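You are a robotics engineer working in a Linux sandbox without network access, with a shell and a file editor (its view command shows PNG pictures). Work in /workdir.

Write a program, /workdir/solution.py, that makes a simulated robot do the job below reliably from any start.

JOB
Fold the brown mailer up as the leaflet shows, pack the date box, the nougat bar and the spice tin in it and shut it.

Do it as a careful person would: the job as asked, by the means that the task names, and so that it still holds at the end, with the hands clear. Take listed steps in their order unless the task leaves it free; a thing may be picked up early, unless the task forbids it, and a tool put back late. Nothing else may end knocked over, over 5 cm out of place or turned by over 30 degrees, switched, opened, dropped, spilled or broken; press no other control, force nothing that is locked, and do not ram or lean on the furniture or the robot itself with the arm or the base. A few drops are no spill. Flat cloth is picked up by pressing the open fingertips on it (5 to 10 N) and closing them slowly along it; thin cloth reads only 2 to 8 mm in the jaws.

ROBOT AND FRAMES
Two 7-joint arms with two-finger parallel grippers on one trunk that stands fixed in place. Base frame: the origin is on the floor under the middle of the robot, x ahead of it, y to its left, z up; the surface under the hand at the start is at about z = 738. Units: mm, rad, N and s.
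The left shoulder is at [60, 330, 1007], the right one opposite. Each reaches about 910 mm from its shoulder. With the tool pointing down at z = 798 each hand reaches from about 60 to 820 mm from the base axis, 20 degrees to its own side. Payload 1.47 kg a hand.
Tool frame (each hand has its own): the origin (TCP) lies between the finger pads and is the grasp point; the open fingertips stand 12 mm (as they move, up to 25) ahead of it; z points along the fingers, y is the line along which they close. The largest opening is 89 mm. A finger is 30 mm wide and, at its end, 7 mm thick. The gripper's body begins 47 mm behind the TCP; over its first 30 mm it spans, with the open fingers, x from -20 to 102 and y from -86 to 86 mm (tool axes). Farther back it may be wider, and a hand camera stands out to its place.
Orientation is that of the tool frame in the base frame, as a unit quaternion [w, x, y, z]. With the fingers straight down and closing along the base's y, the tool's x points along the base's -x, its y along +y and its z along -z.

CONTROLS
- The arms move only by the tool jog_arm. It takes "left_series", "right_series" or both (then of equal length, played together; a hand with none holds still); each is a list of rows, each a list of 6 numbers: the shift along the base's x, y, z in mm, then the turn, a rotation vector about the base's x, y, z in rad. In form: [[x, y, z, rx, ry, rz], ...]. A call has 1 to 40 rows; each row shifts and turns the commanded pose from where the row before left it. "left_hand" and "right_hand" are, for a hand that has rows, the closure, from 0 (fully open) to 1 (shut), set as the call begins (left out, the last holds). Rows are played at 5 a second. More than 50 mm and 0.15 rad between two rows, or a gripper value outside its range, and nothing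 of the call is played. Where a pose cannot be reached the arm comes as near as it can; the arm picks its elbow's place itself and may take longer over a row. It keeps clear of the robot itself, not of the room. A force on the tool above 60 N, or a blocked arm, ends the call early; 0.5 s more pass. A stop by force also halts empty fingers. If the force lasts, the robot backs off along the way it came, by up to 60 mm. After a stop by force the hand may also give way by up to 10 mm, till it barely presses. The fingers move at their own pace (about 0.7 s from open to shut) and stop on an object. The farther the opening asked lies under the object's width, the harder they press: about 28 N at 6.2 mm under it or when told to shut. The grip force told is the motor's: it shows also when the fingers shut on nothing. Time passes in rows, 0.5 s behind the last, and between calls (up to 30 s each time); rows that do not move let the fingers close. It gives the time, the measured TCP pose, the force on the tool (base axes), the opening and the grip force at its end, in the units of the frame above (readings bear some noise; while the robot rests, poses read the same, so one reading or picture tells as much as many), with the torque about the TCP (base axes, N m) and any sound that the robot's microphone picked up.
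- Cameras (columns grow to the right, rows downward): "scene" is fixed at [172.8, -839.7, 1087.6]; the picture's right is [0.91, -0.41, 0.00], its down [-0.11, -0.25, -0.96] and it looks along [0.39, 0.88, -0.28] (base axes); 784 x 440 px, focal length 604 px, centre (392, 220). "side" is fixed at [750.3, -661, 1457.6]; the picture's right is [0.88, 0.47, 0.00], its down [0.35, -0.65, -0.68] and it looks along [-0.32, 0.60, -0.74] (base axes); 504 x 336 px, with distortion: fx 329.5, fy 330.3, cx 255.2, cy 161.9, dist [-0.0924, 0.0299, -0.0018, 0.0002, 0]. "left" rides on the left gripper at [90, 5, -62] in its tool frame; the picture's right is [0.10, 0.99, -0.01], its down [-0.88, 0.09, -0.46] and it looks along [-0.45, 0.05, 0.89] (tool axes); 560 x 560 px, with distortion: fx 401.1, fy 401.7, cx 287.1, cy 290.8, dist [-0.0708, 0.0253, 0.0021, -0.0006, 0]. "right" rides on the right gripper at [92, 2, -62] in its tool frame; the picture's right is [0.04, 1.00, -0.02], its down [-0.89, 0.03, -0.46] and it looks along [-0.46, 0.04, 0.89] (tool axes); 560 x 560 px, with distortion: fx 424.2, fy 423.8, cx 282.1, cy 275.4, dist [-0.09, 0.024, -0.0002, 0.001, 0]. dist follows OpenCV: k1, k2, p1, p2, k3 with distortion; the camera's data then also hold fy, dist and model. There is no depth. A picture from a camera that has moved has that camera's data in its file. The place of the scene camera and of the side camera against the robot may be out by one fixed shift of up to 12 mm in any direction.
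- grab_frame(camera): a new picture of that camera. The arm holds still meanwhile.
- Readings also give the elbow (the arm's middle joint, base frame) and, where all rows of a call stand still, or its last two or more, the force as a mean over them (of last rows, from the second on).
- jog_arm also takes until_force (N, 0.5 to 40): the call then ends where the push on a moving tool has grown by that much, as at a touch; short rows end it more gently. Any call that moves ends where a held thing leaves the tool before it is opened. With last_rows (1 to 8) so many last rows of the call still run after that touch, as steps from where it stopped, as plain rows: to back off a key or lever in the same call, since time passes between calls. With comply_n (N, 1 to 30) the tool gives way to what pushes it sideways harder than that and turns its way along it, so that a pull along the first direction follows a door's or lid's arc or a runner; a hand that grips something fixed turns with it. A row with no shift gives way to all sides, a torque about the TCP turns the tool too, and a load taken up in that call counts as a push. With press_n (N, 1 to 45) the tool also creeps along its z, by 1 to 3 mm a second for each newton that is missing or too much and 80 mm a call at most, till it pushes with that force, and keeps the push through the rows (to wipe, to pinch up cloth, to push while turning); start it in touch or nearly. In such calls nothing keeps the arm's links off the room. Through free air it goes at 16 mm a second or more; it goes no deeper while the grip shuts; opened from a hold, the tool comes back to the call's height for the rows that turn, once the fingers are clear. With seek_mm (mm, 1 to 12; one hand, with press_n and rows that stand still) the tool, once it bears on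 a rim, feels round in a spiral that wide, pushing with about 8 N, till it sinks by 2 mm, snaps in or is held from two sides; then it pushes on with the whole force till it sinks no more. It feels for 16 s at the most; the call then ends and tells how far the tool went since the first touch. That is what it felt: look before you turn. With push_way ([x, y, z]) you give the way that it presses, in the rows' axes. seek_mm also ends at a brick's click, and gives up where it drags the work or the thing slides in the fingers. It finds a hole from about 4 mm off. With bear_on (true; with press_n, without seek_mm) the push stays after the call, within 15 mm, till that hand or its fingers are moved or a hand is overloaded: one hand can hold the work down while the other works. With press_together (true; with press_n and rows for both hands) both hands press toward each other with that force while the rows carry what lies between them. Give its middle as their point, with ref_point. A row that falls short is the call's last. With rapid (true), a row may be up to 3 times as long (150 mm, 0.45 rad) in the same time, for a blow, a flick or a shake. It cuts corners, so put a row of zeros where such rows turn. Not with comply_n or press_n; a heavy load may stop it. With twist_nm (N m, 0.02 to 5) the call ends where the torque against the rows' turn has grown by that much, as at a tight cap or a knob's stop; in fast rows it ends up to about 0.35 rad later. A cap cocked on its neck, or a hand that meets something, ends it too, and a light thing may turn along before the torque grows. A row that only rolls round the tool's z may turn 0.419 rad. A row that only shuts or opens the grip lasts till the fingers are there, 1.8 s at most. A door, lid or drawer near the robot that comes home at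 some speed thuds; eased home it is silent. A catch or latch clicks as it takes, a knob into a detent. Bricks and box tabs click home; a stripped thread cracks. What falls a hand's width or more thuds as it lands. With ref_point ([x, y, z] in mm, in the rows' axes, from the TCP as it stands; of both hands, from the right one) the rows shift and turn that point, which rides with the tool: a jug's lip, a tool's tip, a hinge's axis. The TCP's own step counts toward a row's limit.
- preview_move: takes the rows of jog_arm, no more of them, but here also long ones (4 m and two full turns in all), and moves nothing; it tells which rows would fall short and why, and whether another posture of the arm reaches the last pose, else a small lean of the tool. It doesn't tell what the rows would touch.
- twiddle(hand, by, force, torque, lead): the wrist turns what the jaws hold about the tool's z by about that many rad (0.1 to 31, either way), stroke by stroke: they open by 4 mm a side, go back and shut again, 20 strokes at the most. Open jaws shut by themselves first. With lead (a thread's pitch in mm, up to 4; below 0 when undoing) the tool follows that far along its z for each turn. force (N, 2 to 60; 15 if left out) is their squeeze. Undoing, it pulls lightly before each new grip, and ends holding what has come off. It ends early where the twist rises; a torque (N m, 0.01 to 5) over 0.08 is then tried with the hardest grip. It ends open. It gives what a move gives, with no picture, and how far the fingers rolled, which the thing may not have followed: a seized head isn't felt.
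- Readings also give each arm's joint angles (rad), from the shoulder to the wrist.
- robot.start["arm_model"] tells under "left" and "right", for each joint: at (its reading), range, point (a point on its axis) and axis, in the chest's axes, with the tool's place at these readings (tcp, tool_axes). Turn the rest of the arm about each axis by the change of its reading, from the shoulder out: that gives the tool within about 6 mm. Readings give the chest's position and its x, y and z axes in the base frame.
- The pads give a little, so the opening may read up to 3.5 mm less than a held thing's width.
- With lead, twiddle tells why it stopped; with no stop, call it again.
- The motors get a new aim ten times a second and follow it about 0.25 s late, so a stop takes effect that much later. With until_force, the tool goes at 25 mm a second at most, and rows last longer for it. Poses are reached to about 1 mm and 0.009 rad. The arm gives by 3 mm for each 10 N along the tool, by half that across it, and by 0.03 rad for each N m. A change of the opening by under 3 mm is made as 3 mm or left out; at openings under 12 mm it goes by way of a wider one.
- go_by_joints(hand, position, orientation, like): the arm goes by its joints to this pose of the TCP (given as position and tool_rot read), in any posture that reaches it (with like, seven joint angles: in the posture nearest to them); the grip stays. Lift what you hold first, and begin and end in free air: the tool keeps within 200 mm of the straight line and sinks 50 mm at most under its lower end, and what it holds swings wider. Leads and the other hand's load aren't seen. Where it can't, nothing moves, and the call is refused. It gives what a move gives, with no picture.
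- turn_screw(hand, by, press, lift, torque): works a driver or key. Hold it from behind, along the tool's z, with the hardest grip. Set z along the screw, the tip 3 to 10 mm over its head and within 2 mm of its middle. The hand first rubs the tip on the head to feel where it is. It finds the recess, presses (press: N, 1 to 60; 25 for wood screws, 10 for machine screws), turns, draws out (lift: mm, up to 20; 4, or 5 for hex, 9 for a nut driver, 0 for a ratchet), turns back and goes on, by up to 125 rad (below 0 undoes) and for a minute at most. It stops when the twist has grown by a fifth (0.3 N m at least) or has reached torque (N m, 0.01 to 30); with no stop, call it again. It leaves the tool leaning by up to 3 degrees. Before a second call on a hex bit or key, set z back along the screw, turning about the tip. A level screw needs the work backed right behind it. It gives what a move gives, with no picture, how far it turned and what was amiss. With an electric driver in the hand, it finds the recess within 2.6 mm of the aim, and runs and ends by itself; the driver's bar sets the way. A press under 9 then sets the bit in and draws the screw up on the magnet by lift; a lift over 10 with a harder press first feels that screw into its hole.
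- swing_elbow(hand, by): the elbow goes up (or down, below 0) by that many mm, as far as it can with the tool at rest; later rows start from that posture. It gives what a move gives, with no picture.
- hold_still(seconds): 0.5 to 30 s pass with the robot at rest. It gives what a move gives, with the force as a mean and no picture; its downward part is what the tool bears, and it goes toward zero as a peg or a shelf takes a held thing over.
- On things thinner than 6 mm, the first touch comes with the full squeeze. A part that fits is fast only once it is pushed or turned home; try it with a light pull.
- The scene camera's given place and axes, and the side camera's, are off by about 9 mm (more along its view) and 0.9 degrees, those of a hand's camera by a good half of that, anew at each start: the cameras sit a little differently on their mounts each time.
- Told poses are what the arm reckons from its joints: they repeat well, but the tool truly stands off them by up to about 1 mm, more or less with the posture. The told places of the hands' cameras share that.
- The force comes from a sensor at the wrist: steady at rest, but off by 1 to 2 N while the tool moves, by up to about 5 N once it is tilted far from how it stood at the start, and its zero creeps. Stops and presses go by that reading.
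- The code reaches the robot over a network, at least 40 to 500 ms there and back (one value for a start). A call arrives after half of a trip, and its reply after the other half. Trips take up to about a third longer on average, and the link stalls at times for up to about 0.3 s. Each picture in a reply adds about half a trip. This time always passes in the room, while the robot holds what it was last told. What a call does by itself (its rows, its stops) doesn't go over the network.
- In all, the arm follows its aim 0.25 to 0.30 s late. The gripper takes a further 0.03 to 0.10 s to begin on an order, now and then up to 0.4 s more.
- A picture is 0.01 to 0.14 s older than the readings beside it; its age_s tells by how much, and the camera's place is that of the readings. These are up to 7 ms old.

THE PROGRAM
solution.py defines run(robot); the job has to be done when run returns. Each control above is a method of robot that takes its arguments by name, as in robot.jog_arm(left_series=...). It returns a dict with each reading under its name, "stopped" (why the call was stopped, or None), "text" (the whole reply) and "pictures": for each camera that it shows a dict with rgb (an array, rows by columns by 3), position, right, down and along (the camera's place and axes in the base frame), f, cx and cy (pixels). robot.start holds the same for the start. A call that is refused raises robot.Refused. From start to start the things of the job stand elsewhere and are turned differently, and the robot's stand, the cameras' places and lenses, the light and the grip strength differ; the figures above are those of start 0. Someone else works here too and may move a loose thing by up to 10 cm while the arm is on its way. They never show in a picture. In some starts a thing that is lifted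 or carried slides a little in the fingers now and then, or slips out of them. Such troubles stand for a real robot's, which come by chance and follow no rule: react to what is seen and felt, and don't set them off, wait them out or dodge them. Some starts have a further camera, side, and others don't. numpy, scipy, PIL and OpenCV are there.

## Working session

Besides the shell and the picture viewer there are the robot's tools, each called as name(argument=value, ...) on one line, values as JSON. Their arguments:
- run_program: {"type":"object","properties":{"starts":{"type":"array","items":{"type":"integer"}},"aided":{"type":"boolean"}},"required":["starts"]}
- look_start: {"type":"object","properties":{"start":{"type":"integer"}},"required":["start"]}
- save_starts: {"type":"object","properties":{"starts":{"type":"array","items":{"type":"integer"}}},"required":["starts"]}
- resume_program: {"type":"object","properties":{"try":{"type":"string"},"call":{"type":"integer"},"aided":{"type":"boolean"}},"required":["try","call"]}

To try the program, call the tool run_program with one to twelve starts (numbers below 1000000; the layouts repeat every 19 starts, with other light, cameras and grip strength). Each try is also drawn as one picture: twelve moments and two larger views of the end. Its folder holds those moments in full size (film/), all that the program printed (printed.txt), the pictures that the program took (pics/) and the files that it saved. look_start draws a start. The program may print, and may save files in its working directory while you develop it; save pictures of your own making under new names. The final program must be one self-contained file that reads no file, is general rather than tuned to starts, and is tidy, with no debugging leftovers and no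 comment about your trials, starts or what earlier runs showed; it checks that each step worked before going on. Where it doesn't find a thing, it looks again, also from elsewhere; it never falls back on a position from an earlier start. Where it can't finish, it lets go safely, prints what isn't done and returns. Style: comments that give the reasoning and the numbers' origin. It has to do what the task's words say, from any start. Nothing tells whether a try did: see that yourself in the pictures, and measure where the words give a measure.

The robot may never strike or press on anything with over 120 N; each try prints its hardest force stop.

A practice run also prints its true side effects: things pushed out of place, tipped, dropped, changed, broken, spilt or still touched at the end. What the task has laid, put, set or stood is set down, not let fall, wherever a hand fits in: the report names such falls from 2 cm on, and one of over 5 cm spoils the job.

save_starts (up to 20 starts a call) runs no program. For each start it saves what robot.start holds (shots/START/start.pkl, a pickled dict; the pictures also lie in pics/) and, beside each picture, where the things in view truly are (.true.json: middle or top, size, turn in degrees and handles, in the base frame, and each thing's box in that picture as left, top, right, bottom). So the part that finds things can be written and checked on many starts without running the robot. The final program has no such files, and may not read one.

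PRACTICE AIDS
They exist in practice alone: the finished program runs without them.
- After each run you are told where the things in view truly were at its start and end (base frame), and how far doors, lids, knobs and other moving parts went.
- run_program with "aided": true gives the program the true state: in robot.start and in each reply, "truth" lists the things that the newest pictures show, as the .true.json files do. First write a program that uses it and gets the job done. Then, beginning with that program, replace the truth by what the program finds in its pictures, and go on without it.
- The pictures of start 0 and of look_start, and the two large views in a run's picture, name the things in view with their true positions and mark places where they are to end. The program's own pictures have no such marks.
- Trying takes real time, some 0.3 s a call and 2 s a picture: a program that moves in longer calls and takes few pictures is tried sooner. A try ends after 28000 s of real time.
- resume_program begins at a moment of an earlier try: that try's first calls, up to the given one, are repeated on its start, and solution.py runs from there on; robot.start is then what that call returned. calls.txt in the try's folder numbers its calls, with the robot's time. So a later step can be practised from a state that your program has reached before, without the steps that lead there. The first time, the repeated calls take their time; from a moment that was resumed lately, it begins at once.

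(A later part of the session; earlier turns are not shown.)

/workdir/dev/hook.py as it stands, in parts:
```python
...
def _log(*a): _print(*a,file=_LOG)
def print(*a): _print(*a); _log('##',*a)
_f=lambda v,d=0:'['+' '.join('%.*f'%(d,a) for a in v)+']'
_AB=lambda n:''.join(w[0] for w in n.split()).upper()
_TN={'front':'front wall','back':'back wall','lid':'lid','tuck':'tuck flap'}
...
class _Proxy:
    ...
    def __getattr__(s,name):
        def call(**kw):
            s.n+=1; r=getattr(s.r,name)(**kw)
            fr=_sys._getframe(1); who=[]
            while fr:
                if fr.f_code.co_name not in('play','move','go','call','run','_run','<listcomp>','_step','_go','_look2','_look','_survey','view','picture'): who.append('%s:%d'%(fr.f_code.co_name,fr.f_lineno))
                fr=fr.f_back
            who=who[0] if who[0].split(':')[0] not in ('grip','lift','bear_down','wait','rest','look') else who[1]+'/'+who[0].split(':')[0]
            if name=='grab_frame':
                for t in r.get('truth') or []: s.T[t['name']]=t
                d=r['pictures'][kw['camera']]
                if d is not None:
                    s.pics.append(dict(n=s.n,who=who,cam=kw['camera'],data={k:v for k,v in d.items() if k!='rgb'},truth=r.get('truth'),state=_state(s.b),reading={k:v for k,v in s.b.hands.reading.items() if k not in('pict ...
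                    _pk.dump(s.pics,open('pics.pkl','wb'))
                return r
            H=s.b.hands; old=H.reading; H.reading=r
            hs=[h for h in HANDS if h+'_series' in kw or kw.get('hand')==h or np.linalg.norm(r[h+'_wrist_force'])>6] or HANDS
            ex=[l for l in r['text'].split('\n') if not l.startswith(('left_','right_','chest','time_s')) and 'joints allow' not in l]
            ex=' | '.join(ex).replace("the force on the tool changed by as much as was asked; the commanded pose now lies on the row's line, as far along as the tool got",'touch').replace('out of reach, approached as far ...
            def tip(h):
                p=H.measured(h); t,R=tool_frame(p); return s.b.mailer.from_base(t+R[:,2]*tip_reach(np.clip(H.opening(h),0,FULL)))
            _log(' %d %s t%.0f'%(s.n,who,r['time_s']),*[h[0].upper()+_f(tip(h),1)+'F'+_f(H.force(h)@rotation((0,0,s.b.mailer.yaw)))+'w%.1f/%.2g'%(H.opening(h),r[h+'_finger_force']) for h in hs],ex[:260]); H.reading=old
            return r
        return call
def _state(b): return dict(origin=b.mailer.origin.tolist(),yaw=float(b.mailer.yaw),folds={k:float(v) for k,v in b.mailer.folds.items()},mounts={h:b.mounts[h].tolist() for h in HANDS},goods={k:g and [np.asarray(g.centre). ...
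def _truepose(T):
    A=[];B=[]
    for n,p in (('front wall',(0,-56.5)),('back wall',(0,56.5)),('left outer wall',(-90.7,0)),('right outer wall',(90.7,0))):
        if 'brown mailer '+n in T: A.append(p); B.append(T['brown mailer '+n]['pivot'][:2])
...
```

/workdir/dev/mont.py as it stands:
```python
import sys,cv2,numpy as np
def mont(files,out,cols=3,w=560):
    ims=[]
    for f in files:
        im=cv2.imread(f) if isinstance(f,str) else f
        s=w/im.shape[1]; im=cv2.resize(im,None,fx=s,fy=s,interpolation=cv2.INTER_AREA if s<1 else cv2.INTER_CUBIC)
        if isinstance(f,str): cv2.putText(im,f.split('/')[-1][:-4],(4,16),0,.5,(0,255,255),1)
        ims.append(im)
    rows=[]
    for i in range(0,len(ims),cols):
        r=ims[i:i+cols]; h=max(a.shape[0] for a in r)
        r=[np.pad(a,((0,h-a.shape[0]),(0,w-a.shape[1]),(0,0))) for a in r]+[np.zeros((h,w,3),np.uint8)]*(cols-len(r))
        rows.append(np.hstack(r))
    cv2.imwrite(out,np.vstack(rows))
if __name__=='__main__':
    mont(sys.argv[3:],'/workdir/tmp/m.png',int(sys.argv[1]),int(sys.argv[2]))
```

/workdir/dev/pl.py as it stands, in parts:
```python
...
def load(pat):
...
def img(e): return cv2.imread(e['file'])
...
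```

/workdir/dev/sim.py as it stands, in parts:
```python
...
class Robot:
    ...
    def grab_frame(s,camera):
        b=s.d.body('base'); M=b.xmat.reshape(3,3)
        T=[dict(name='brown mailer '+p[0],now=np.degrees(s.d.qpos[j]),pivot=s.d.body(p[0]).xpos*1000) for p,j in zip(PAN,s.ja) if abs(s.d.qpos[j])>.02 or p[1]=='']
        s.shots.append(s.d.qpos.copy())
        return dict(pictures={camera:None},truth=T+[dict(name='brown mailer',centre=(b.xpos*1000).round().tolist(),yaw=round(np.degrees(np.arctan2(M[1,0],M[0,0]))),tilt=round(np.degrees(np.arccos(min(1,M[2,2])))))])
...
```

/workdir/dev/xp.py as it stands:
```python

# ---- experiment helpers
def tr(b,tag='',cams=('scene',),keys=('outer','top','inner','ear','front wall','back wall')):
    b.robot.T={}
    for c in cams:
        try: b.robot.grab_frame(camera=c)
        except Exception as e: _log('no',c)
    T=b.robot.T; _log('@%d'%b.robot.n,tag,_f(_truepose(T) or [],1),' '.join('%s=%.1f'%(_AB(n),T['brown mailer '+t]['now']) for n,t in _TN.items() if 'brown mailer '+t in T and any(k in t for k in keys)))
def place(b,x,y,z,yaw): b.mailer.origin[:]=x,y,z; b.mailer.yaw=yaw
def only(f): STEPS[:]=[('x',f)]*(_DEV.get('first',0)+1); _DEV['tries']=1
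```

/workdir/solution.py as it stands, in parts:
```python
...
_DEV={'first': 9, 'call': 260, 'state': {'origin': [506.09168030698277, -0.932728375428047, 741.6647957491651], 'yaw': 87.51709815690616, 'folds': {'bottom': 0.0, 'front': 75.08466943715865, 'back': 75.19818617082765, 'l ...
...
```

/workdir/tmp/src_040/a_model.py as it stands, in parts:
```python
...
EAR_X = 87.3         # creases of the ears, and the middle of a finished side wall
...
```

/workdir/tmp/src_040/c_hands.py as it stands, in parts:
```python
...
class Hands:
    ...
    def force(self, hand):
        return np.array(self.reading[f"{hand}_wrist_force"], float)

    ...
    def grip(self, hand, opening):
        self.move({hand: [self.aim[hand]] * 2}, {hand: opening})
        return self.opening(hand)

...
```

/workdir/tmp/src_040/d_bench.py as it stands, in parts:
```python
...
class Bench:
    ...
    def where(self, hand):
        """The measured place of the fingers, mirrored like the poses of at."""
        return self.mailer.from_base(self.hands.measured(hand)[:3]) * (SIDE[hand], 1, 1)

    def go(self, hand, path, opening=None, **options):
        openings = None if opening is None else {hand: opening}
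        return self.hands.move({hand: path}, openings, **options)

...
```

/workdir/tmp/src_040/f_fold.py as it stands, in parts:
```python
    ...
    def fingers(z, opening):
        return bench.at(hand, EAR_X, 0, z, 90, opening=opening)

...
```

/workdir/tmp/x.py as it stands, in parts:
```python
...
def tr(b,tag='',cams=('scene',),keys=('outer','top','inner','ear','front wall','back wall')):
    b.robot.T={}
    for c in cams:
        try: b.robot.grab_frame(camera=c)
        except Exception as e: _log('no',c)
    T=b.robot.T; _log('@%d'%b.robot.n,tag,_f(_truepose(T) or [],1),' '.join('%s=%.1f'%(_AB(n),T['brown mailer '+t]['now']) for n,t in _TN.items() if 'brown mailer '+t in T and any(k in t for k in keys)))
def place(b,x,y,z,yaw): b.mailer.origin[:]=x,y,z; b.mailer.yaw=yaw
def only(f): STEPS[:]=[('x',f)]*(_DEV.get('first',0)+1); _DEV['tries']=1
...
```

```bash
cd /workdir; cat runs/043_start10/log.txt | cut -c1-200;  python dev/pl.py 043 4 380
```

```text
== 9 x (try 0) call 260 t689
 261 x:1730/grip t690 L[88.9 -3.7 4.7]F[-0 -1 14]w3.2/25 R[-86.6 -3.8 7.2]F[1 1 -1]w13.2/0.4 
 262 x:1731 t694 L[88.8 -3.6 4.8]F[-1 -1 14]w2.8/25 R[-86.5 20.7 26.1]F[1 1 0]w13.2/0.4 
@264 tilted [504.6 -0.6 87.7] RO=89.8 RT=69.6 RI=107.6
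 265 x:1732 t696 L[88.8 -3.6 4.8]F[-1 -1 14]w2.8/25 R[-85.9 20.0 20.3]F[0 1 0]w13.2/0.8 stopped in row 6 (right hand): touch
@267 touch [504.6 -0.6 87.7] RO=89.8 RT=69.6
 268 x:1734 t699 L[88.8 -3.6 4.8]F[-1 -2 13]w2.8/25 R[-86.2 19.3 18.6]F[-1 7 13]w13.6/0.6 
@270 pressed [504.6 -0.6 87.7] RO=89.8 RT=69.7
 271 x:1735/grip t701 L[88.9 -3.6 4.7]F[-1 -2 14]w2.8/25 R[-85.9 18.9 18.5]F[-0 4 13]w10.8/28 
@273 pinch [504.6 -0.6 87.7] RO=89.9 RT=69.4
 274 x:1736/grip t704 L[88.7 -3.5 4.5]F[-1 -1 14]w3.2/25 R[-85.7 18.2 18.9]F[-1 1 0]w13.6/1 
@276 13 [504.6 -0.8 87.8] RO=89.8 RT=69.3
 277 x:1737 t706 L[88.8 -3.5 4.5]F[-1 -0 14]w3.2/25 R[-88.8 20.0 26.4]F[-0 1 -1]w20.4/0 
@279 released [504.6 -0.8 87.8] RO=89.6 RT=69.6
 280 x:1738 t709 L[88.8 -3.5 4.4]F[-1 -1 13]w3.2/26 R[-88.3 -3.5 71.1]F[-0 1 -1]w20.4/0.1 
@282 up [504.6 -0.6 87.7] RO=52.3 RT=47.4 RI=63.9
## The mailer is folded, packed and shut.
## end t709 real 62 cpu 1
```

```bash
cd /workdir && python - <<'E'
import sys; sys.path.insert(0,'dev')
from pl import *
L={e['n']:e for e in load('043')}
ims=[cv2.resize(img(L[n])[130:330,300:500],(560,560),interpolation=cv2.INTER_CUBIC) for n in (269,)]+[np.clip(img(L[n])*1.8,0,255).astype(np.uint8) for n in (270,273)]
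ims[0]=np.clip(ims[0]*1.8,0,255).astype(np.uint8)
mont(ims,'tmp/m.png',3,520)
E
sed -n 1,80p dev/sim.py | grep -n "geom\|box" | head -30
```

```text
14:def box(x0,x1,y0,y1,z0,z1): return [(x,y,z) for x in(x0,x1) for y in(y0,y1) for z in(z0,z1)]
18:    def geom(n,pts,cl): A.append('<mesh name="%s" vertex="%s"/>'%(n,v(pts))); return '<geom name="%s" type="mesh" mesh="%s" class="%s"/>'%(n,n,cl)
19:    def pan(par,o): return ''.join('<body name="%s" pos="%s"><joint name="%s" axis="%d %d 0" stiffness="%f" damping="%f" solreffriction=".002 1" solimpfriction=".999 .999 .001" frictionloss="%f" armature="2e-5" range="-80 178"/>%s%s</body>'%(n,v([p[0]-o[0],p[1]-o[1],0]),n,*ax,.92*l/175,.008*l/175,.025*l/175,geom(n,[(x-p[0],y-p[1],z) for x,y in P for z in(-1.5,1.5)],'c'),pan(n,p)) for n,pa,p,ax,P,l in PAN if pa==par)
20:    B='<body name="base" pos="%s" euler="0 0 %f"><joint type="free" armature="1e-4"/>%s%s</body>'%(v([pose[0],pose[1],TZ+1.5]),pose[2],geom('base',box(-90.7,90.7,-56.5,56.5,-1.5,1.5),'c'),pan('',(0,0))); E=U=TN=''
23:        for n,p in(('palm',box(-22,22,-45,45,-77,-47)),('body',box(-37,37,-52,52,-150,-77)),('cam',[(x,y,z) for x,z in((37,-125),(37,-105),(76,-57),(114,-50),(120,-80)) for y in(-22,24)]),('box',box(-56,-33,-25,25,-120,-80)),('wrist',box(-38,38,-38,38,-290,-150))): B+=geom(h+n,p,h)
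26:            B+='<body pos="%s" gravcomp="1"><joint name="%sk" axis="%d 0 0" range="-9.45 40" armature=".002" damping=".3"/>'%(v([0,35*s,-90.9]),n,-s)+geom(n+'knuckle',m(ext([(-18,5),(5,-5),(28,48),(26,55),(-5,60),(-18,55)],11)),h)
27:            B+='<body pos="0 0 .055" gravcomp="1"><joint name="%sf" axis="%d 0 0" armature=".002"/>'%(n,s)+geom(n+'pad',m(box(-15,15,-26,-19.5,16,61)),h)+geom(n+'fing',m(box(-12,12,-25,-12.7,16,52.5)),h)+geom(n+'root',m(ext([(-25,16),(-5,16),(5,5),(5,-5),(-20,5)],9)),h)+'</body></body>'
30:    return mujoco.MjModel.from_xml_string('''<mujoco><option timestep=".001" integrator="implicitfast" cone="elliptic" impratio="10" noslip_iterations="3"/><default><geom solref=".003 1" solimp=".98 .995 .001"/>
31:<default class="c"><geom density="170" friction=".25" contype="1" conaffinity="15" rgba=".7 .52 .35 1"/></default><default class="L"><geom friction=".6" contype="2" conaffinity="13" rgba=".3 .3 .4 1"/></default><default class="R"><geom friction=".6" contype="4" conaffinity="11" rgba=".4 .3 .3 1"/></default></default>
32:<asset>%s</asset><worldbody><geom name="table" type="plane" size="2 2 1" pos="0 0 %f" friction=".2" contype="8" conaffinity="7" rgba=".3 .45 .6 1"/>%s</worldbody><equality>%s</equality><actuator>%s</actuator><tendon>%s</tendon></mujoco>'''%(''.join(A),TZ/1000,B,E,U,TN))
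73:        for i,(a,b) in enumerate(d.contact.geom):
75:                mujoco.mj_contactForce(m,d,i,f); k=m.geom(max(a,b)).name+'/'+(lambda n:''.join(w[0] for w in n.split()).upper() if ' ' in n else n)(m.geom(min(a,b)).name)
```

View /workdir/tmp/m.png

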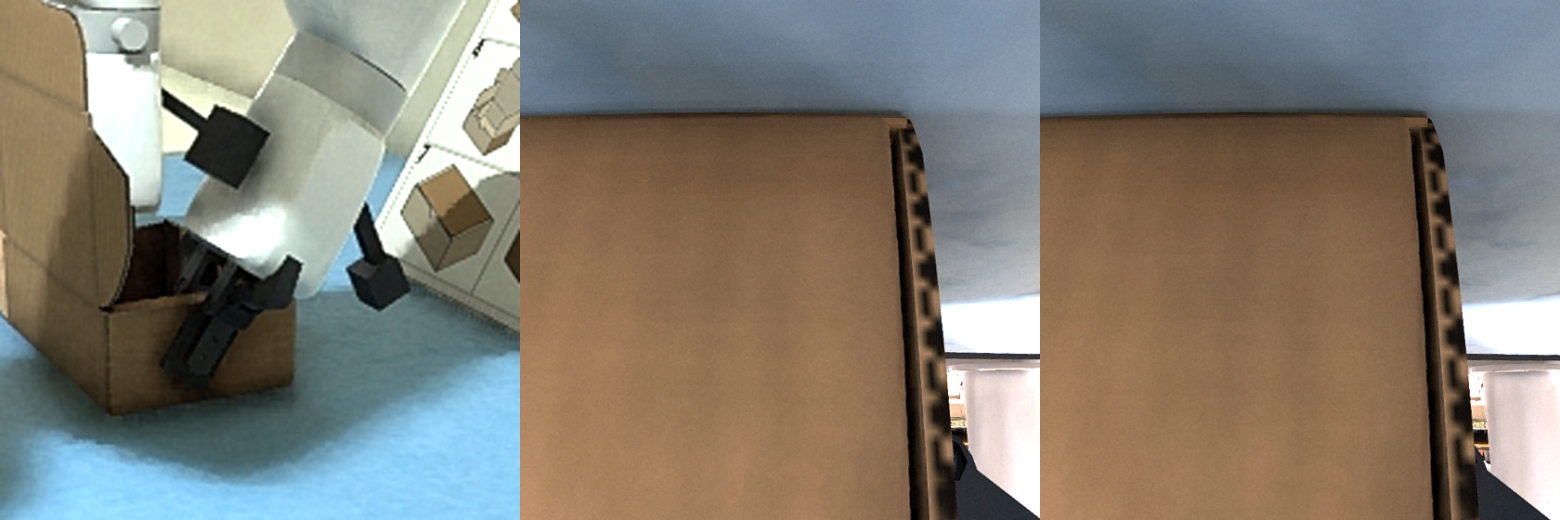

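```bash
cd /workdir && cat > tmp/x1.py <<'E'
def x(b):
    place(b,503.7,-2.2,741.7,88.2); hand='right'; fingers=partial(astride,b,hand); b.hands.aim[hand]=fingers(EAR_X,8,20)
    def t(tag): tr(b,tag+' T'+_f(b.hands.reading['right_ft_torque'],2)+_f(b.hands.force(hand),1),cams=('scene',),keys=('left outer','left wall top','left inner'))
    X=b.where(hand)[0]+1; T=lambda z,y=34:fingers(X,z,13,y,(0,-35))
    b.hands.grip(hand,13)
    b.go(hand,[fingers(X,22,13),T(28,15),T(28)],speed=40); t('tilted')
    b.go(hand,T(8),speed=10,until_force=6); t('touch')
    z=b.where(hand)[2]
    for d in (6,12):
        b.go(hand,T(z-d),speed=10); t('pressed')
    b.hands.grip(hand,0); t('pinch')
    b.go(hand,T(z-20),speed=10); t('pressed')
    b.go(hand,T(z),speed=30)
    b.go(hand,[T(28)]*2,20,speed=40); t('released')
    b.go(hand,[T(40,15),fingers(EAR_X,72,20)]); t('up')
only(x)
E
cat dev/xp.py tmp/x1.py > tmp/x.py; dev/mk first=9 run=040_start10 extra=tmp/x.py
```

```text
resume at call 260
```

resume_program(try="040_start10", call=288, aided=true)

```text
start 10: the program ran to its end; ended at 710 s after 18 calls; force stops 0; side effects: parcel is still touched; parcel right front ear is still touched; parcel right back ear is still touched; parcel right side is still touched; picture: runs/044_start10/film.png
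truly, at the start (base frame, mm): brown mailer middle [449.0, -32.0, 744.0], turned 169.0 degrees; date box middle [589.0, -384.0, 751.0], turned 119.0 degrees; brown mailer inside top [448.0, -36.0, 745.0], turned 169.0 degrees; nougat bar middle [487.0, 230.0, 751.0], turned 127.0 degrees; spice tin middle [440.0, -409.0, 752.0], turned -105.0 degrees; brown mailer tuck flap middle [400.0, -277.0, 744.0], turned to -0.0 degrees (shut 90.0, open 0.0); brown mailer left lid wing middle [514.0, -219.0, 744.0], turned to 0.0 degrees (shut 90.0, open 0.0); brown mailer lid middle [415.0, -199.0, 744.0], turned to -0.0 degrees (shut 90.0, open 0.0); brown mailer front wall middle [466.0, 51.0, 744.0], turned to 0.0 degrees (shut 90.0, open 0.0); brown mailer left back ear middle [542.0, -137.0, 744.0], turned to 0.0 degrees (shut 90.0, open 0.0); brown mailer back wall middle [432.0, -116.0, 744.0], turned to -0.0 degrees (shut 90.0, open 0.0); brown mailer right lid wing middle [317.0, -179.0, 744.0], turned to 0.0 degrees (shut 90.0, open 0.0); brown mailer right front ear middle [356.0, 72.0, 744.0], turned to -0.0 degrees (shut 90.0, open 0.0); brown mailer left front ear middle [576.0, 28.0, 744.0], turned to -0.0 degrees (shut 90.0, open 0.0); brown mailer right outer wall middle [331.0, -9.0, 744.0], turned to -0.0 degrees (shut 90.0, open 0.0); brown mailer left outer wall middle [567.0, -56.0, 744.0], turned to -0.0 degrees (shut 90.0, open 0.0)
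truly, at the end (base frame, mm): brown mailer middle [504.0, -1.0, 744.0], turned 87.0 degrees; date box middle [589.0, -384.0, 751.0], turned 119.0 degrees; brown mailer inside top [500.0, -1.0, 745.0], turned 87.0 degrees; nougat bar middle [406.0, 312.0, 751.0], turned 45.0 degrees; spice tin middle [440.0, -409.0, 752.0], turned -105.0 degrees; brown mailer right front ear middle [539.0, 85.0, 771.0], turned to 90.1 degrees (shut 90.0, open 0.0); brown mailer right back ear middle [476.0, 88.0, 772.0], turned to 90.2 degrees (shut 90.0, open 0.0); brown mailer right outer wall middle [509.0, 118.0, 753.0], turned to 18.6 degrees (shut 90.0, open 0.0); brown mailer left wall top middle [500.0, -88.0, 803.0], turned to 69.3 degrees (shut 90.0, open 0.0); brown mailer right wall top middle [511.0, 148.0, 764.0], turned to 1.0 degrees (shut 90.0, open 0.0); brown mailer left inner wall middle [500.0, -85.0, 776.0], turned to 109.4 degrees (shut 90.0, open 0.0); brown mailer left outer wall middle [500.0, -92.0, 773.0], turned to 89.9 degrees (shut 90.0, open 0.0); brown mailer left lid wing middle [440.0, -99.0, 858.0], turned to -0.1 degrees (shut 90.0, open 0.0); brown mailer left front ear middle [531.0, -90.0, 771.0], turned to 89.5 degrees (shut 90.0, open 0.0); brown mailer right inner wall middle [512.0, 178.0, 775.0], turned to 1.1 degrees (shut 90.0, open 0.0); brown mailer front wall middle [560.0, -3.0, 773.0], turned to 91.5 degrees (shut 90.0, open 0.0)
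truly, parts that move: brown mailer tuck flap turns from 90 (shut) to 0 (open) degrees: -0 at the start, -0 to -0 on the way, -0 at the end; brown mailer left lid wing turns from 90 (shut) to 0 (open) degrees: 0 at the start, -0.1 to 0 on the way, -0.1 at the end; brown mailer lid turns from 90 (shut) to 0 (open) degrees: -0 at the start, -0 to -0 on the way, -0 at the end; brown mailer front wall turns from 90 (shut) to 0 (open) degrees: 0 at the start, 0 to 91.5 on the way, 91.5 at the end; brown mailer left back ear turns from 90 (shut) to 0 (open) degrees: 0 at the start, 0 to 0 on the way, 0 at the end; brown mailer back wall turns from 90 (shut) to 0 (open) degrees: -0 at the start, -0 to 88.6 on the way, 88.6 at the end; brown mailer right lid wing turns from 90 (shut) to 0 (open) degrees: 0 at the start, 0 to 0 on the way, 0 at the end; brown mailer right front ear turns from 90 (shut) to 0 (open) degrees: -0 at the start, -0 to 90.2 on the way, 90.1 at the end
The mailer is folded, packed and shut.
```

```bash
cd /workdir; cat runs/044_start10/log.txt | cut -c1-200
```

```text
== 9 x (try 0) call 260 t689
 261 x:1730/grip t690 L[88.9 -3.7 4.7]F[-0 -1 14]w3.2/25 R[-86.6 -3.8 7.2]F[1 1 -1]w13.2/0.4 
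 262 x:1731 t693 L[88.7 -3.4 4.6]F[-0 -1 14]w3.2/25 R[-86.7 34.4 27.7]F[1 -0 -0]w13.2/0.5 
@263 tilted T[0.07 -0.01 0.00][0.4 1.0 -0.5] [503.6 -0.6 87.2] RO=89.8 RT=69.6 RI=107.9
 264 x:1732 t696 L[88.6 -3.4 4.6]F[-0 -1 14]w3.2/25 R[-86.3 34.2 19.9]F[1 0 0]w13.6/0.7 stopped in row 6 (right hand): touch
@265 touch T[0.11 -0.14 -0.04][-0.4 0.7 0.5] [503.6 -0.6 87.2] RO=89.8 RT=69.6 RI=107.8
 266 x:1735 t698 L[88.6 -3.4 4.6]F[-1 -1 14]w3.2/25 R[-86.4 33.6 19.0]F[0 5 10]w13.6/0.7 
@267 pressed T[0.17 -0.50 -0.11][-4.8 0.2 9.7] [503.6 -0.6 87.2] RO=89.8 RT=69.7 RI=107.7
 268 x:1735 t700 L[88.6 -3.4 4.6]F[-1 -2 13]w3.2/26 R[-86.3 32.5 17.5]F[-4 11 22]w13.2/0.1 
@269 pressed T[0.18 -1.31 -0.17][-10.7 -3.2 21.5] [503.6 -0.6 87.2] RO=89.8 RT=69.8 RI=107.6
 270 x:1736/grip t702 L[88.6 -3.4 4.6]F[-1 -2 13]w3.2/25 R[-85.6 32.2 17.3]F[-2 10 20]w11.6/28 
@271 pinch T[0.25 -1.24 -0.31][-10.4 -1.9 19.8] [503.6 -0.6 87.2] RO=89.8 RT=69.9 RI=107.9
 272 x:1737 t704 L[88.6 -3.4 4.6]F[-1 -3 12]w3.2/26 R[-85.7 32.1 17.3]F[-6 17 39]w11.2/28 
@273 pressed T[0.06 -1.18 -0.31][-17.1 -5.7 38.7] [503.8 -0.6 87.5] RO=89.8 RT=69.8 RI=108.3
 274 x:1738 t706 L[88.5 -3.4 5.3]F[-1 -1 15]w3.2/25 R[-86.0 31.5 20.0]F[4 -2 -3]w10.8/28 
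 275 x:1739 t707 L[88.4 -3.0 4.6]F[-1 -0 15]w3.2/25 R[-88.4 34.3 28.4]F[-0 0 -1]w20.4/0.2 
@276 released T[0.04 0.02 0.00][-0.4 -0.1 -0.9] [503.8 -0.8 87.5] RO=89.9 RT=69.3 RI=109.4
 277 x:1740 t710 L[88.5 -3.0 4.7]F[-1 -1 13]w2.8/25 R[-88.6 -3.8 72.1]F[-0 1 -1]w20.4/0.1 
@278 up T[0.03 -0.10 0.01][-0.6 -0.1 -0.8] [503.8 -0.6 87.5] RO=89.9 RT=69.3 RI=109.4
## The mailer is folded, packed and shut.
## end t710 real 59 cpu 1
```

```bash
cd /workdir && python - <<'E'
import sys; sys.path.insert(0,'dev')
from pl import *
for pat in ('038','039','040'):
  for e in load(pat):
    if e['who'].split(':')[0] in ('roll_inner_wall','start_side_wall','pinch_wall','raise_outer_wall','fold_side_walls'):
        g=lambda n:e['T'].get('brown mailer '+n,{}).get('now')
        print(e['run'],e['n'],e['who'],e['cam'],'F',g('front wall'),'B',g('back wall'),'top',g('left wall top'))
L={e['n']:e for e in load('041')}
ims=[np.clip(cv2.resize(img(L[n])[300:500,300:500],(560,560),interpolation=cv2.INTER_CUBIC)*2.8,0,255).astype(np.uint8) for n in (262,265)]
mont(ims,'tmp/m.png',2,520)
E
```

```text
038_start18 253 fold_side_walls:1258/look left F None B None top -0.3
038_start18 265 fold_side_walls:1263/look left F 87.2 B 87.2 top -0.3
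038_start18 279 fold_side_walls:1270/look right F 88.6 B 89.1 top None
038_start18 303 fold_side_walls:1275/look left F 90.9 B 89.5 top 85.3
039_start17 200 start_side_wall:1300/look left F 90.0 B 90.3 top -0.2
039_start17 211 start_side_wall:1306/look right F None B None top None
039_start17 225 roll_inner_wall:1260/look right F 87.9 B 89.7 top None
039_start17 250 pinch_wall:1211/look right F None B None top 85.8
039_start17 254 roll_inner_wall:1260/look left F 88.1 B 91.0 top 85.7
039_start3 203 start_side_wall:1300/look left F 89.1 B 89.4 top -0.2
039_start3 214 start_side_wall:1306/look right F None B None top None
039_start3 228 roll_inner_wall:1260/look right F 87.0 B 89.4 top None
039_start3 253 pinch_wall:1211/look right F None B None top 88.8
039_start3 257 roll_inner_wall:1260/look left F 88.0 B 90.7 top 89.0
040_start0 256 start_side_wall:1332/look left F 86.2 B 88.8 top -0.2
040_start0 267 start_side_wall:1338/look right F None B None top None
040_start0 281 roll_inner_wall:1292/look right F 89.9 B 89.3 top None
040_start0 306 pinch_wall:1243/look right F None B None top 83.3
040_start0 310 roll_inner_wall:1292/look left F 91.1 B 90.9 top 83.7
040_start10 249 start_side_wall:1332/look left F 88.3 B 88.8 top -0.3
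040_start10 260 start_side_wall:1338/look right F None B None top None
040_start10 274 roll_inner_wall:1292/look right F 90.9 B 87.3 top None
040_start10 327 roll_inner_wall:1292/look right F 87.4 B 86.2 top None
040_start10 329 roll_inner_wall:1292/look right F 87.5 B 86.4 top None
040_start10 362 roll_inner_wall:1292/look right F 91.5 B 89.3 top None
040_start5 240 start_side_wall:1332/look left F 88.2 B 89.4 top -0.1
040_start5 251 start_side_wall:1338/look right F None B None top None
040_start5 265 roll_inner_wall:1292/look right F 87.7 B 90.2 top None
040_start5 297 roll_inner_wall:1292/look right F 84.0 B 87.3 top None
040_start5 299 roll_inner_wall:1292/look right F 84.0 B 87.3 top None
040_start5 301 roll_inner_wall:1292/look right F 84.2 B 87.4 top None
040_start5 318 roll_inner_wall:1292/look right F 86.1 B 88.0 top None
```

View /workdir/tmp/m.png

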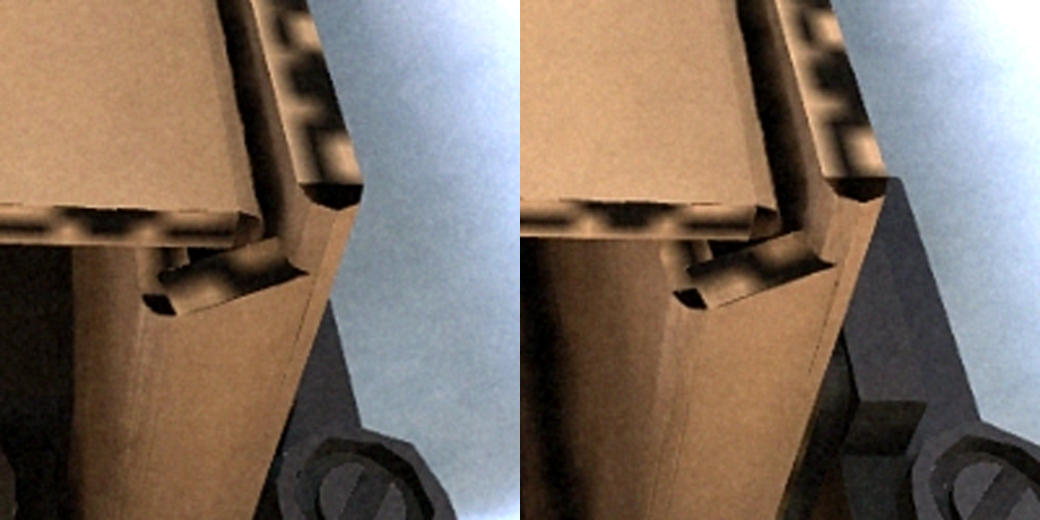

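```bash
cd /workdir && python - <<'E'
s=open('tmp/x1.py').read()
s=s.replace("only(x)","""    b.go(hand,[fingers(85,72,0),fingers(85,67,0)],0)
    for z in (62,59,56,53,50,47,44,41):
        b.go(hand,fingers(85,z,0),speed=10); t('tip %d'%z)
        if b.hands.force(hand)[2]>42 or b.hands.clicks[hand]>1: break
    b.go(hand,fingers(85,72,0)); t('up')
only(x)""")
open('tmp/x1.py','w').write(s)
E
cat dev/xp.py tmp/x1.py > tmp/x.py; dev/mk first=9 run=040_start10 extra=tmp/x.py
```

```text
resume at call 260
```

resume_program(try="040_start10", call=288, aided=true)

```text
start 10: the program ran to its end; ended at 726 s after 37 calls; force stops 0; side effects: parcel is still touched; parcel right front ear is still touched; parcel right back ear is still touched; parcel right side is still touched; picture: runs/045_start10/film.png
truly, at the start (base frame, mm): brown mailer middle [449.0, -32.0, 744.0], turned 169.0 degrees; date box middle [589.0, -384.0, 751.0], turned 119.0 degrees; brown mailer inside top [448.0, -36.0, 745.0], turned 169.0 degrees; nougat bar middle [487.0, 230.0, 751.0], turned 127.0 degrees; spice tin middle [440.0, -409.0, 752.0], turned -105.0 degrees; brown mailer tuck flap middle [400.0, -277.0, 744.0], turned to -0.0 degrees (shut 90.0, open 0.0); brown mailer left lid wing middle [514.0, -219.0, 744.0], turned to 0.0 degrees (shut 90.0, open 0.0); brown mailer lid middle [415.0, -199.0, 744.0], turned to -0.0 degrees (shut 90.0, open 0.0); brown mailer front wall middle [466.0, 51.0, 744.0], turned to 0.0 degrees (shut 90.0, open 0.0); brown mailer left back ear middle [542.0, -137.0, 744.0], turned to 0.0 degrees (shut 90.0, open 0.0); brown mailer back wall middle [432.0, -116.0, 744.0], turned to -0.0 degrees (shut 90.0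, open 0.0); brown mailer right lid wing middle [317.0, -179.0, 744.0], turned to 0.0 degrees (shut 90.0, open 0.0); brown mailer right front ear middle [356.0, 72.0, 744.0], turned to -0.0 degrees (shut 90.0, open 0.0); brown mailer left front ear middle [576.0, 28.0, 744.0], turned to -0.0 degrees (shut 90.0, open 0.0); brown mailer right outer wall middle [331.0, -9.0, 744.0], turned to -0.0 degrees (shut 90.0, open 0.0); brown mailer left outer wall middle [567.0, -56.0, 744.0], turned to -0.0 degrees (shut 90.0, open 0.0)
truly, at the end (base frame, mm): brown mailer middle [504.0, -1.0, 744.0], turned 88.0 degrees; date box middle [589.0, -384.0, 751.0], turned 119.0 degrees; brown mailer inside top [500.0, 0.0, 745.0], turned 88.0 degrees; nougat bar middle [406.0, 312.0, 751.0], turned 45.0 degrees; spice tin middle [440.0, -409.0, 752.0], turned -105.0 degrees; brown mailer right front ear middle [539.0, 86.0, 771.0], turned to 90.1 degrees (shut 90.0, open 0.0); brown mailer right back ear middle [476.0, 88.0, 772.0], turned to 90.1 degrees (shut 90.0, open 0.0); brown mailer left inner wall middle [500.0, -99.0, 805.0], turned to 63.4 degrees (shut 90.0, open 0.0); brown mailer right outer wall middle [509.0, 118.0, 753.0], turned to 18.7 degrees (shut 90.0, open 0.0); brown mailer left wall top middle [499.0, -127.0, 793.0], turned to 47.4 degrees (shut 90.0, open 0.0); brown mailer right wall top middle [510.0, 148.0, 764.0], turned to 1.0 degrees (shut 90.0, open 0.0); brown mailer left lid wing middle [441.0, -99.0, 858.0], turned to -0.1 degrees (shut 90.0, open 0.0); brown mailer left front ear middle [531.0, -89.0, 771.0], turned to 89.4 degrees (shut 90.0, open 0.0); brown mailer left outer wall middle [500.0, -109.0, 767.0], turned to 51.5 degrees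 (shut 90.0, open 0.0); brown mailer left back ear middle [468.0, -87.0, 772.0], turned to 89.2 degrees (shut 90.0, open 0.0); brown mailer right inner wall middle [511.0, 178.0, 775.0], turned to 1.1 degrees (shut 90.0, open 0.0)
truly, parts that move: brown mailer tuck flap turns from 90 (shut) to 0 (open) degrees: -0 at the start, -0 to -0 on the way, -0 at the end; brown mailer left lid wing turns from 90 (shut) to 0 (open) degrees: 0 at the start, -0.1 to 0 on the way, -0.1 at the end; brown mailer lid turns from 90 (shut) to 0 (open) degrees: -0 at the start, -0 to -0 on the way, -0 at the end; brown mailer front wall turns from 90 (shut) to 0 (open) degrees: 0 at the start, 0 to 91.5 on the way, 91.5 at the end; brown mailer left back ear turns from 90 (shut) to 0 (open) degrees: 0 at the start, 0 to 89.2 on the way, 89.2 at the end; brown mailer back wall turns from 90 (shut) to 0 (open) degrees: -0 at the start, -0 to 88.7 on the way, 88.7 at the end; brown mailer right lid wing turns from 90 (shut) to 0 (open) degrees: 0 at the start, 0 to 0 on the way, 0 at the end; brown mailer right front ear turns from 90 (shut) to 0 (open) degrees: -0 at the start, -0 to 90.2 on the way, 90.1 at the end
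The mailer is folded, packed and shut.
```

```bash
cd /workdir; tail -n 26 runs/045_start10/log.txt | cut -c1-200
```

```text
 274 x:1738 t706 L[88.6 -3.4 5.3]F[-1 -1 15]w2.8/25 R[-86.0 31.5 19.4]F[5 -1 -3]w10.8/27 
 275 x:1739 t707 L[88.6 -3.3 4.6]F[-1 -1 14]w2.8/25 R[-88.1 34.1 28.5]F[-0 0 -1]w20.4/0.2 
@276 released T[0.06 0.02 -0.02][-0.4 -0.2 -1.0] [504.0 -0.8 87.5] RO=89.9 RT=69.3 RI=109.3
 277 x:1740 t710 L[88.6 -3.3 4.6]F[-1 -2 13]w2.8/25 R[-88.5 -3.9 72.1]F[-0 1 -1]w20.4/0.1 
@278 up T[0.02 -0.12 0.02][-0.7 0.0 -0.9] [504.0 -0.6 87.5] RO=89.9 RT=69.3 RI=109.3
 279 x:1741 t711 L[88.6 -3.3 4.5]F[-1 -0 15]w2.8/25 R[-86.0 -3.9 67.0]F[0 1 -1]w0.0/20 
 280 x:1743 t713 L[88.6 -3.2 4.7]F[-1 -1 14]w2.8/25 R[-86.2 -3.8 63.1]F[-1 2 2]w0.0/20 
@281 tip 62 T[-0.02 -0.15 0.01][-1.7 -1.3 1.6] [504.0 -0.6 87.5] RO=89.0 RT=69.3 RI=80.5
 282 x:1743 t714 L[88.5 -3.2 4.7]F[-1 -1 13]w2.8/25 R[-85.7 -3.8 62.6]F[-3 4 7]w0.0/21 
@283 tip 59 T[-0.06 -0.10 -0.03][-4.0 -3.0 7.0] [504.0 -0.6 87.5] RO=89.7 RT=70.5 RI=70.3
 284 x:1743 t716 L[88.5 -3.2 4.7]F[-1 -1 13]w2.8/25 R[-85.6 -3.9 62.5]F[-4 5 11]w0.0/21 
@285 tip 56 T[-0.06 -0.10 -0.03][-5.4 -3.9 11.1] [504.0 -0.6 87.5] RO=89.7 RT=70.6 RI=66.0
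 286 x:1743 t718 L[88.5 -3.2 4.7]F[-1 -2 13]w2.8/25 R[-85.5 -3.9 62.4]F[-6 8 17]w0.0/22 
@287 tip 53 T[-0.08 -0.06 -0.01][-8.2 -5.5 16.8] [504.2 -0.6 87.5] RO=89.7 RT=71.1 RI=64.7
 288 x:1743 t719 L[88.5 -3.2 4.7]F[-1 -2 13]w2.8/25 R[-85.5 -4.0 62.3]F[-7 11 23]w0.0/22 
@289 tip 50 T[-0.11 -0.04 -0.01][-11.2 -7.1 22.6] [504.2 -0.6 87.5] RO=89.7 RT=71.7 RI=64.1
 290 x:1743 t721 L[88.5 -3.2 4.7]F[-1 -2 12]w2.8/25 R[-85.5 -4.1 62.2]F[-9 14 28]w0.0/22 
@291 tip 47 T[-0.15 0.05 -0.01][-13.8 -8.5 28.5] [504.2 -0.6 87.5] RO=89.6 RT=72.5 RI=63.8
 292 x:1743 t723 L[88.6 -3.2 4.7]F[-1 -3 12]w2.8/25 R[-85.4 -4.2 62.1]F[-11 16 34]w0.0/22 
@293 tip 44 T[-0.19 0.11 0.02][-16.6 -10.0 34.4] [504.2 -0.6 87.5] RO=89.5 RT=73.3 RI=63.7
 294 x:1743 t724 L[88.6 -3.2 4.7]F[-1 -3 12]w2.8/25 R[-85.5 -4.3 62.0]F[-13 19 40]w0.0/22 
@295 tip 41 T[-0.17 0.16 0.04][-19.5 -11.9 40.3] [504.2 -0.6 87.5] RO=89.4 RT=74.1 RI=63.6
 296 x:1745 t726 L[88.7 -3.2 4.7]F[-1 -1 14]w2.8/24 R[-85.5 -3.5 71.4]F[-0 0 -1]w0.0/20 
@297 up T[0.04 -0.09 0.00][-0.5 -0.1 -1.2] [504.1 -0.6 87.5] RO=51.7 RT=47.4 RI=63.4
## The mailer is folded, packed and shut.
## end t726 real 105 cpu 1
```

```bash
cd /workdir
python - <<'E'
s=open('dev/hook.py').read()
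s=s.replace("""ex[:260]); H.reading=old
""","""ex[:260]); H.reading=old
            if who.split(':')[0] in _DEV.get('spy',()):
                T={}
                for c in ('scene',*hs[-1:]): s.n+=1; T.update({t['name']:t for t in s.r.grab_frame(camera=c).get('truth') or []}); s.pics.append(dict(n=s.n,who='spy',cam=c,truth=None))
                _pk.dump(s.pics,open('pics.pkl','wb'))
                _log('      ~',' '.join('%s=%.1f'%(_AB(n),T['brown mailer '+t]['now']) for n,t in _TN.items() if abs(T.get('brown mailer '+t,{}).get('now',0))>2 and not('ear' in n and abs(T['brown mailer '+t]['now']-90)<2)))
""")
open('dev/hook.py','w').write(s)
s=open('dev/mk').read()
s=s.replace("    if 'run' in o:","    if 'spy' in o: d['spy']=o['spy'].split(',')\n    if 'run' in o:")
open('dev/mk','w').write(s)
E
dev/mk first=9 last=9 tries=1 run=040_start5 spy=raise_outer_wall,roll_inner_wall,lock_inner_wall,pinch
```

```text
resume at call 251
```

resume_program(try="040_start5", call=251, aided=true)

```text
start 5: the program ran to its end; ended at 654 s after 77 calls; force stops 0; side effects: none; picture: runs/046_start5/film.png
truly, at the start (base frame, mm): brown mailer middle [557.0, -170.0, 741.0], turned 107.0 degrees; date box middle [741.0, 158.0, 749.0], turned 44.0 degrees; brown mailer inside top [554.0, -171.0, 743.0], turned 107.0 degrees; nougat bar middle [605.0, -447.0, 748.0], turned 112.0 degrees; spice tin middle [380.0, -446.0, 749.0], turned -45.0 degrees; brown mailer right inner wall middle [502.0, 6.0, 741.0], turned to 0.0 degrees (shut 90.0, open 0.0); brown mailer right wall top middle [512.0, -24.0, 741.0], turned to 0.0 degrees (shut 90.0, open 0.0); brown mailer right outer wall middle [522.0, -55.0, 741.0], turned to -0.0 degrees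 (shut 90.0, open 0.0); brown mailer right back ear middle [444.0, -88.0, 741.0], turned to 0.0 degrees (shut 90.0, open 0.0); brown mailer left lid wing middle [425.0, -317.0, 741.0], turned to 0.0 degrees (shut 90.0, open 0.0); brown mailer right front ear middle [604.0, -37.0, 741.0], turned to -0.0 degrees (shut 90.0, open 0.0); brown mailer right lid wing middle [365.0, -124.0, 741.0], turned to 0.0 degrees (shut 90.0, open 0.0); brown mailer tuck flap middle [319.0, -244.0, 741.0], turned to -0.0 degrees (shut 90.0, open 0.0); brown mailer left back ear middle [511.0, -302.0, 741.0], turned to 0.0 degrees (shut 90.0, open 0.0); brown mailer lid middle [396.0, -220.0, 741.0], turned to -0.0 degrees (shut 90.0, open 0.0); brown mailer back wall middle [476.0, -195.0, 741.0], turned to -0.0 degrees (shut 90.0, open 0.0)
truly, at the end (base frame, mm): brown mailer middle [506.0, 11.0, 741.0], turned 86.0 degrees; date box middle [708.0, 251.0, 749.0], turned -45.0 degrees; brown mailer inside top [502.0, 11.0, 743.0], turned 86.0 degrees; nougat bar middle [605.0, -447.0, 748.0], turned 112.0 degrees; spice tin middle [380.0, -446.0, 749.0], turned -45.0 degrees; brown mailer right inner wall middle [519.0, 182.0, 788.0], turned to 1.1 degrees (shut 90.0, open 0.0); brown mailer right lid wing middle [458.0, 115.0, 855.0], turned to -0.6 degrees (shut 90.0, open 0.0); brown mailer right wall top middle [517.0, 155.0, 771.0], turned to 1.0 degrees (shut 90.0, open 0.0); brown mailer left lid wing middle [443.0, -85.0, 855.0], turned to -1.4 degrees (shut 90.0, open 0.0); brown mailer right outer wall middle [515.0, 127.0, 755.0], turned to 29.4 degrees (shut 90.0, open 0.0); brown mailer left wall top middle [500.0, -77.0, 799.0], turned to 85.7 degrees (shut 90.0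, open 0.0); brown mailer right front ear middle [545.0, 95.0, 770.0], turned to 91.3 degrees (shut 90.0, open 0.0); brown mailer right back ear middle [482.0, 101.0, 768.0], turned to 88.8 degrees (shut 90.0, open 0.0); brown mailer left front ear middle [533.0, -79.0, 770.0], turned to 89.5 degrees (shut 90.0, open 0.0); brown mailer left outer wall middle [500.0, -80.0, 770.0], turned to 89.5 degrees (shut 90.0, open 0.0); brown mailer left inner wall middle [500.0, -73.0, 771.0], turned to 93.5 degrees (shut 90.0, open 0.0)
truly, parts that move: brown mailer right inner wall turns from 90 (shut) to 0 (open) degrees: 0 at the start, 0 to 6.8 on the way, 1.1 at the end; brown mailer right wall top turns from 90 (shut) to 0 (open) degrees: 0 at the start, -0.3 to 7.7 on the way, 1 at the end; brown mailer right outer wall turns from 90 (shut) to 0 (open) degrees: -0 at the start, -0.7 to 84.4 on the way, 29.4 at the end; brown mailer right back ear turns from 90 (shut) to 0 (open) degrees: 0 at the start, 0 to 149.7 on the way, 88.8 at the end; brown mailer left lid wing turns from 90 (shut) to 0 (open) degrees: 0 at the start, -2.7 to 0.1 on the way, -1.4 at the end; brown mailer right front ear turns from 90 (shut) to 0 (open) degrees: -0 at the start, -0 to 154.1 on the way, 91.3 at the end; brown mailer right lid wing turns from 90 (shut) to 0 (open) degrees: 0 at the start, -0.6 to 0 on the way, -0.6 at the end; brown mailer tuck flap turns from 90 (shut) to 0 (open) degrees: -0 at the start, -1.2 to 1.1 on the way, 1 at the end
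The mailer is folded, packed and shut.
```

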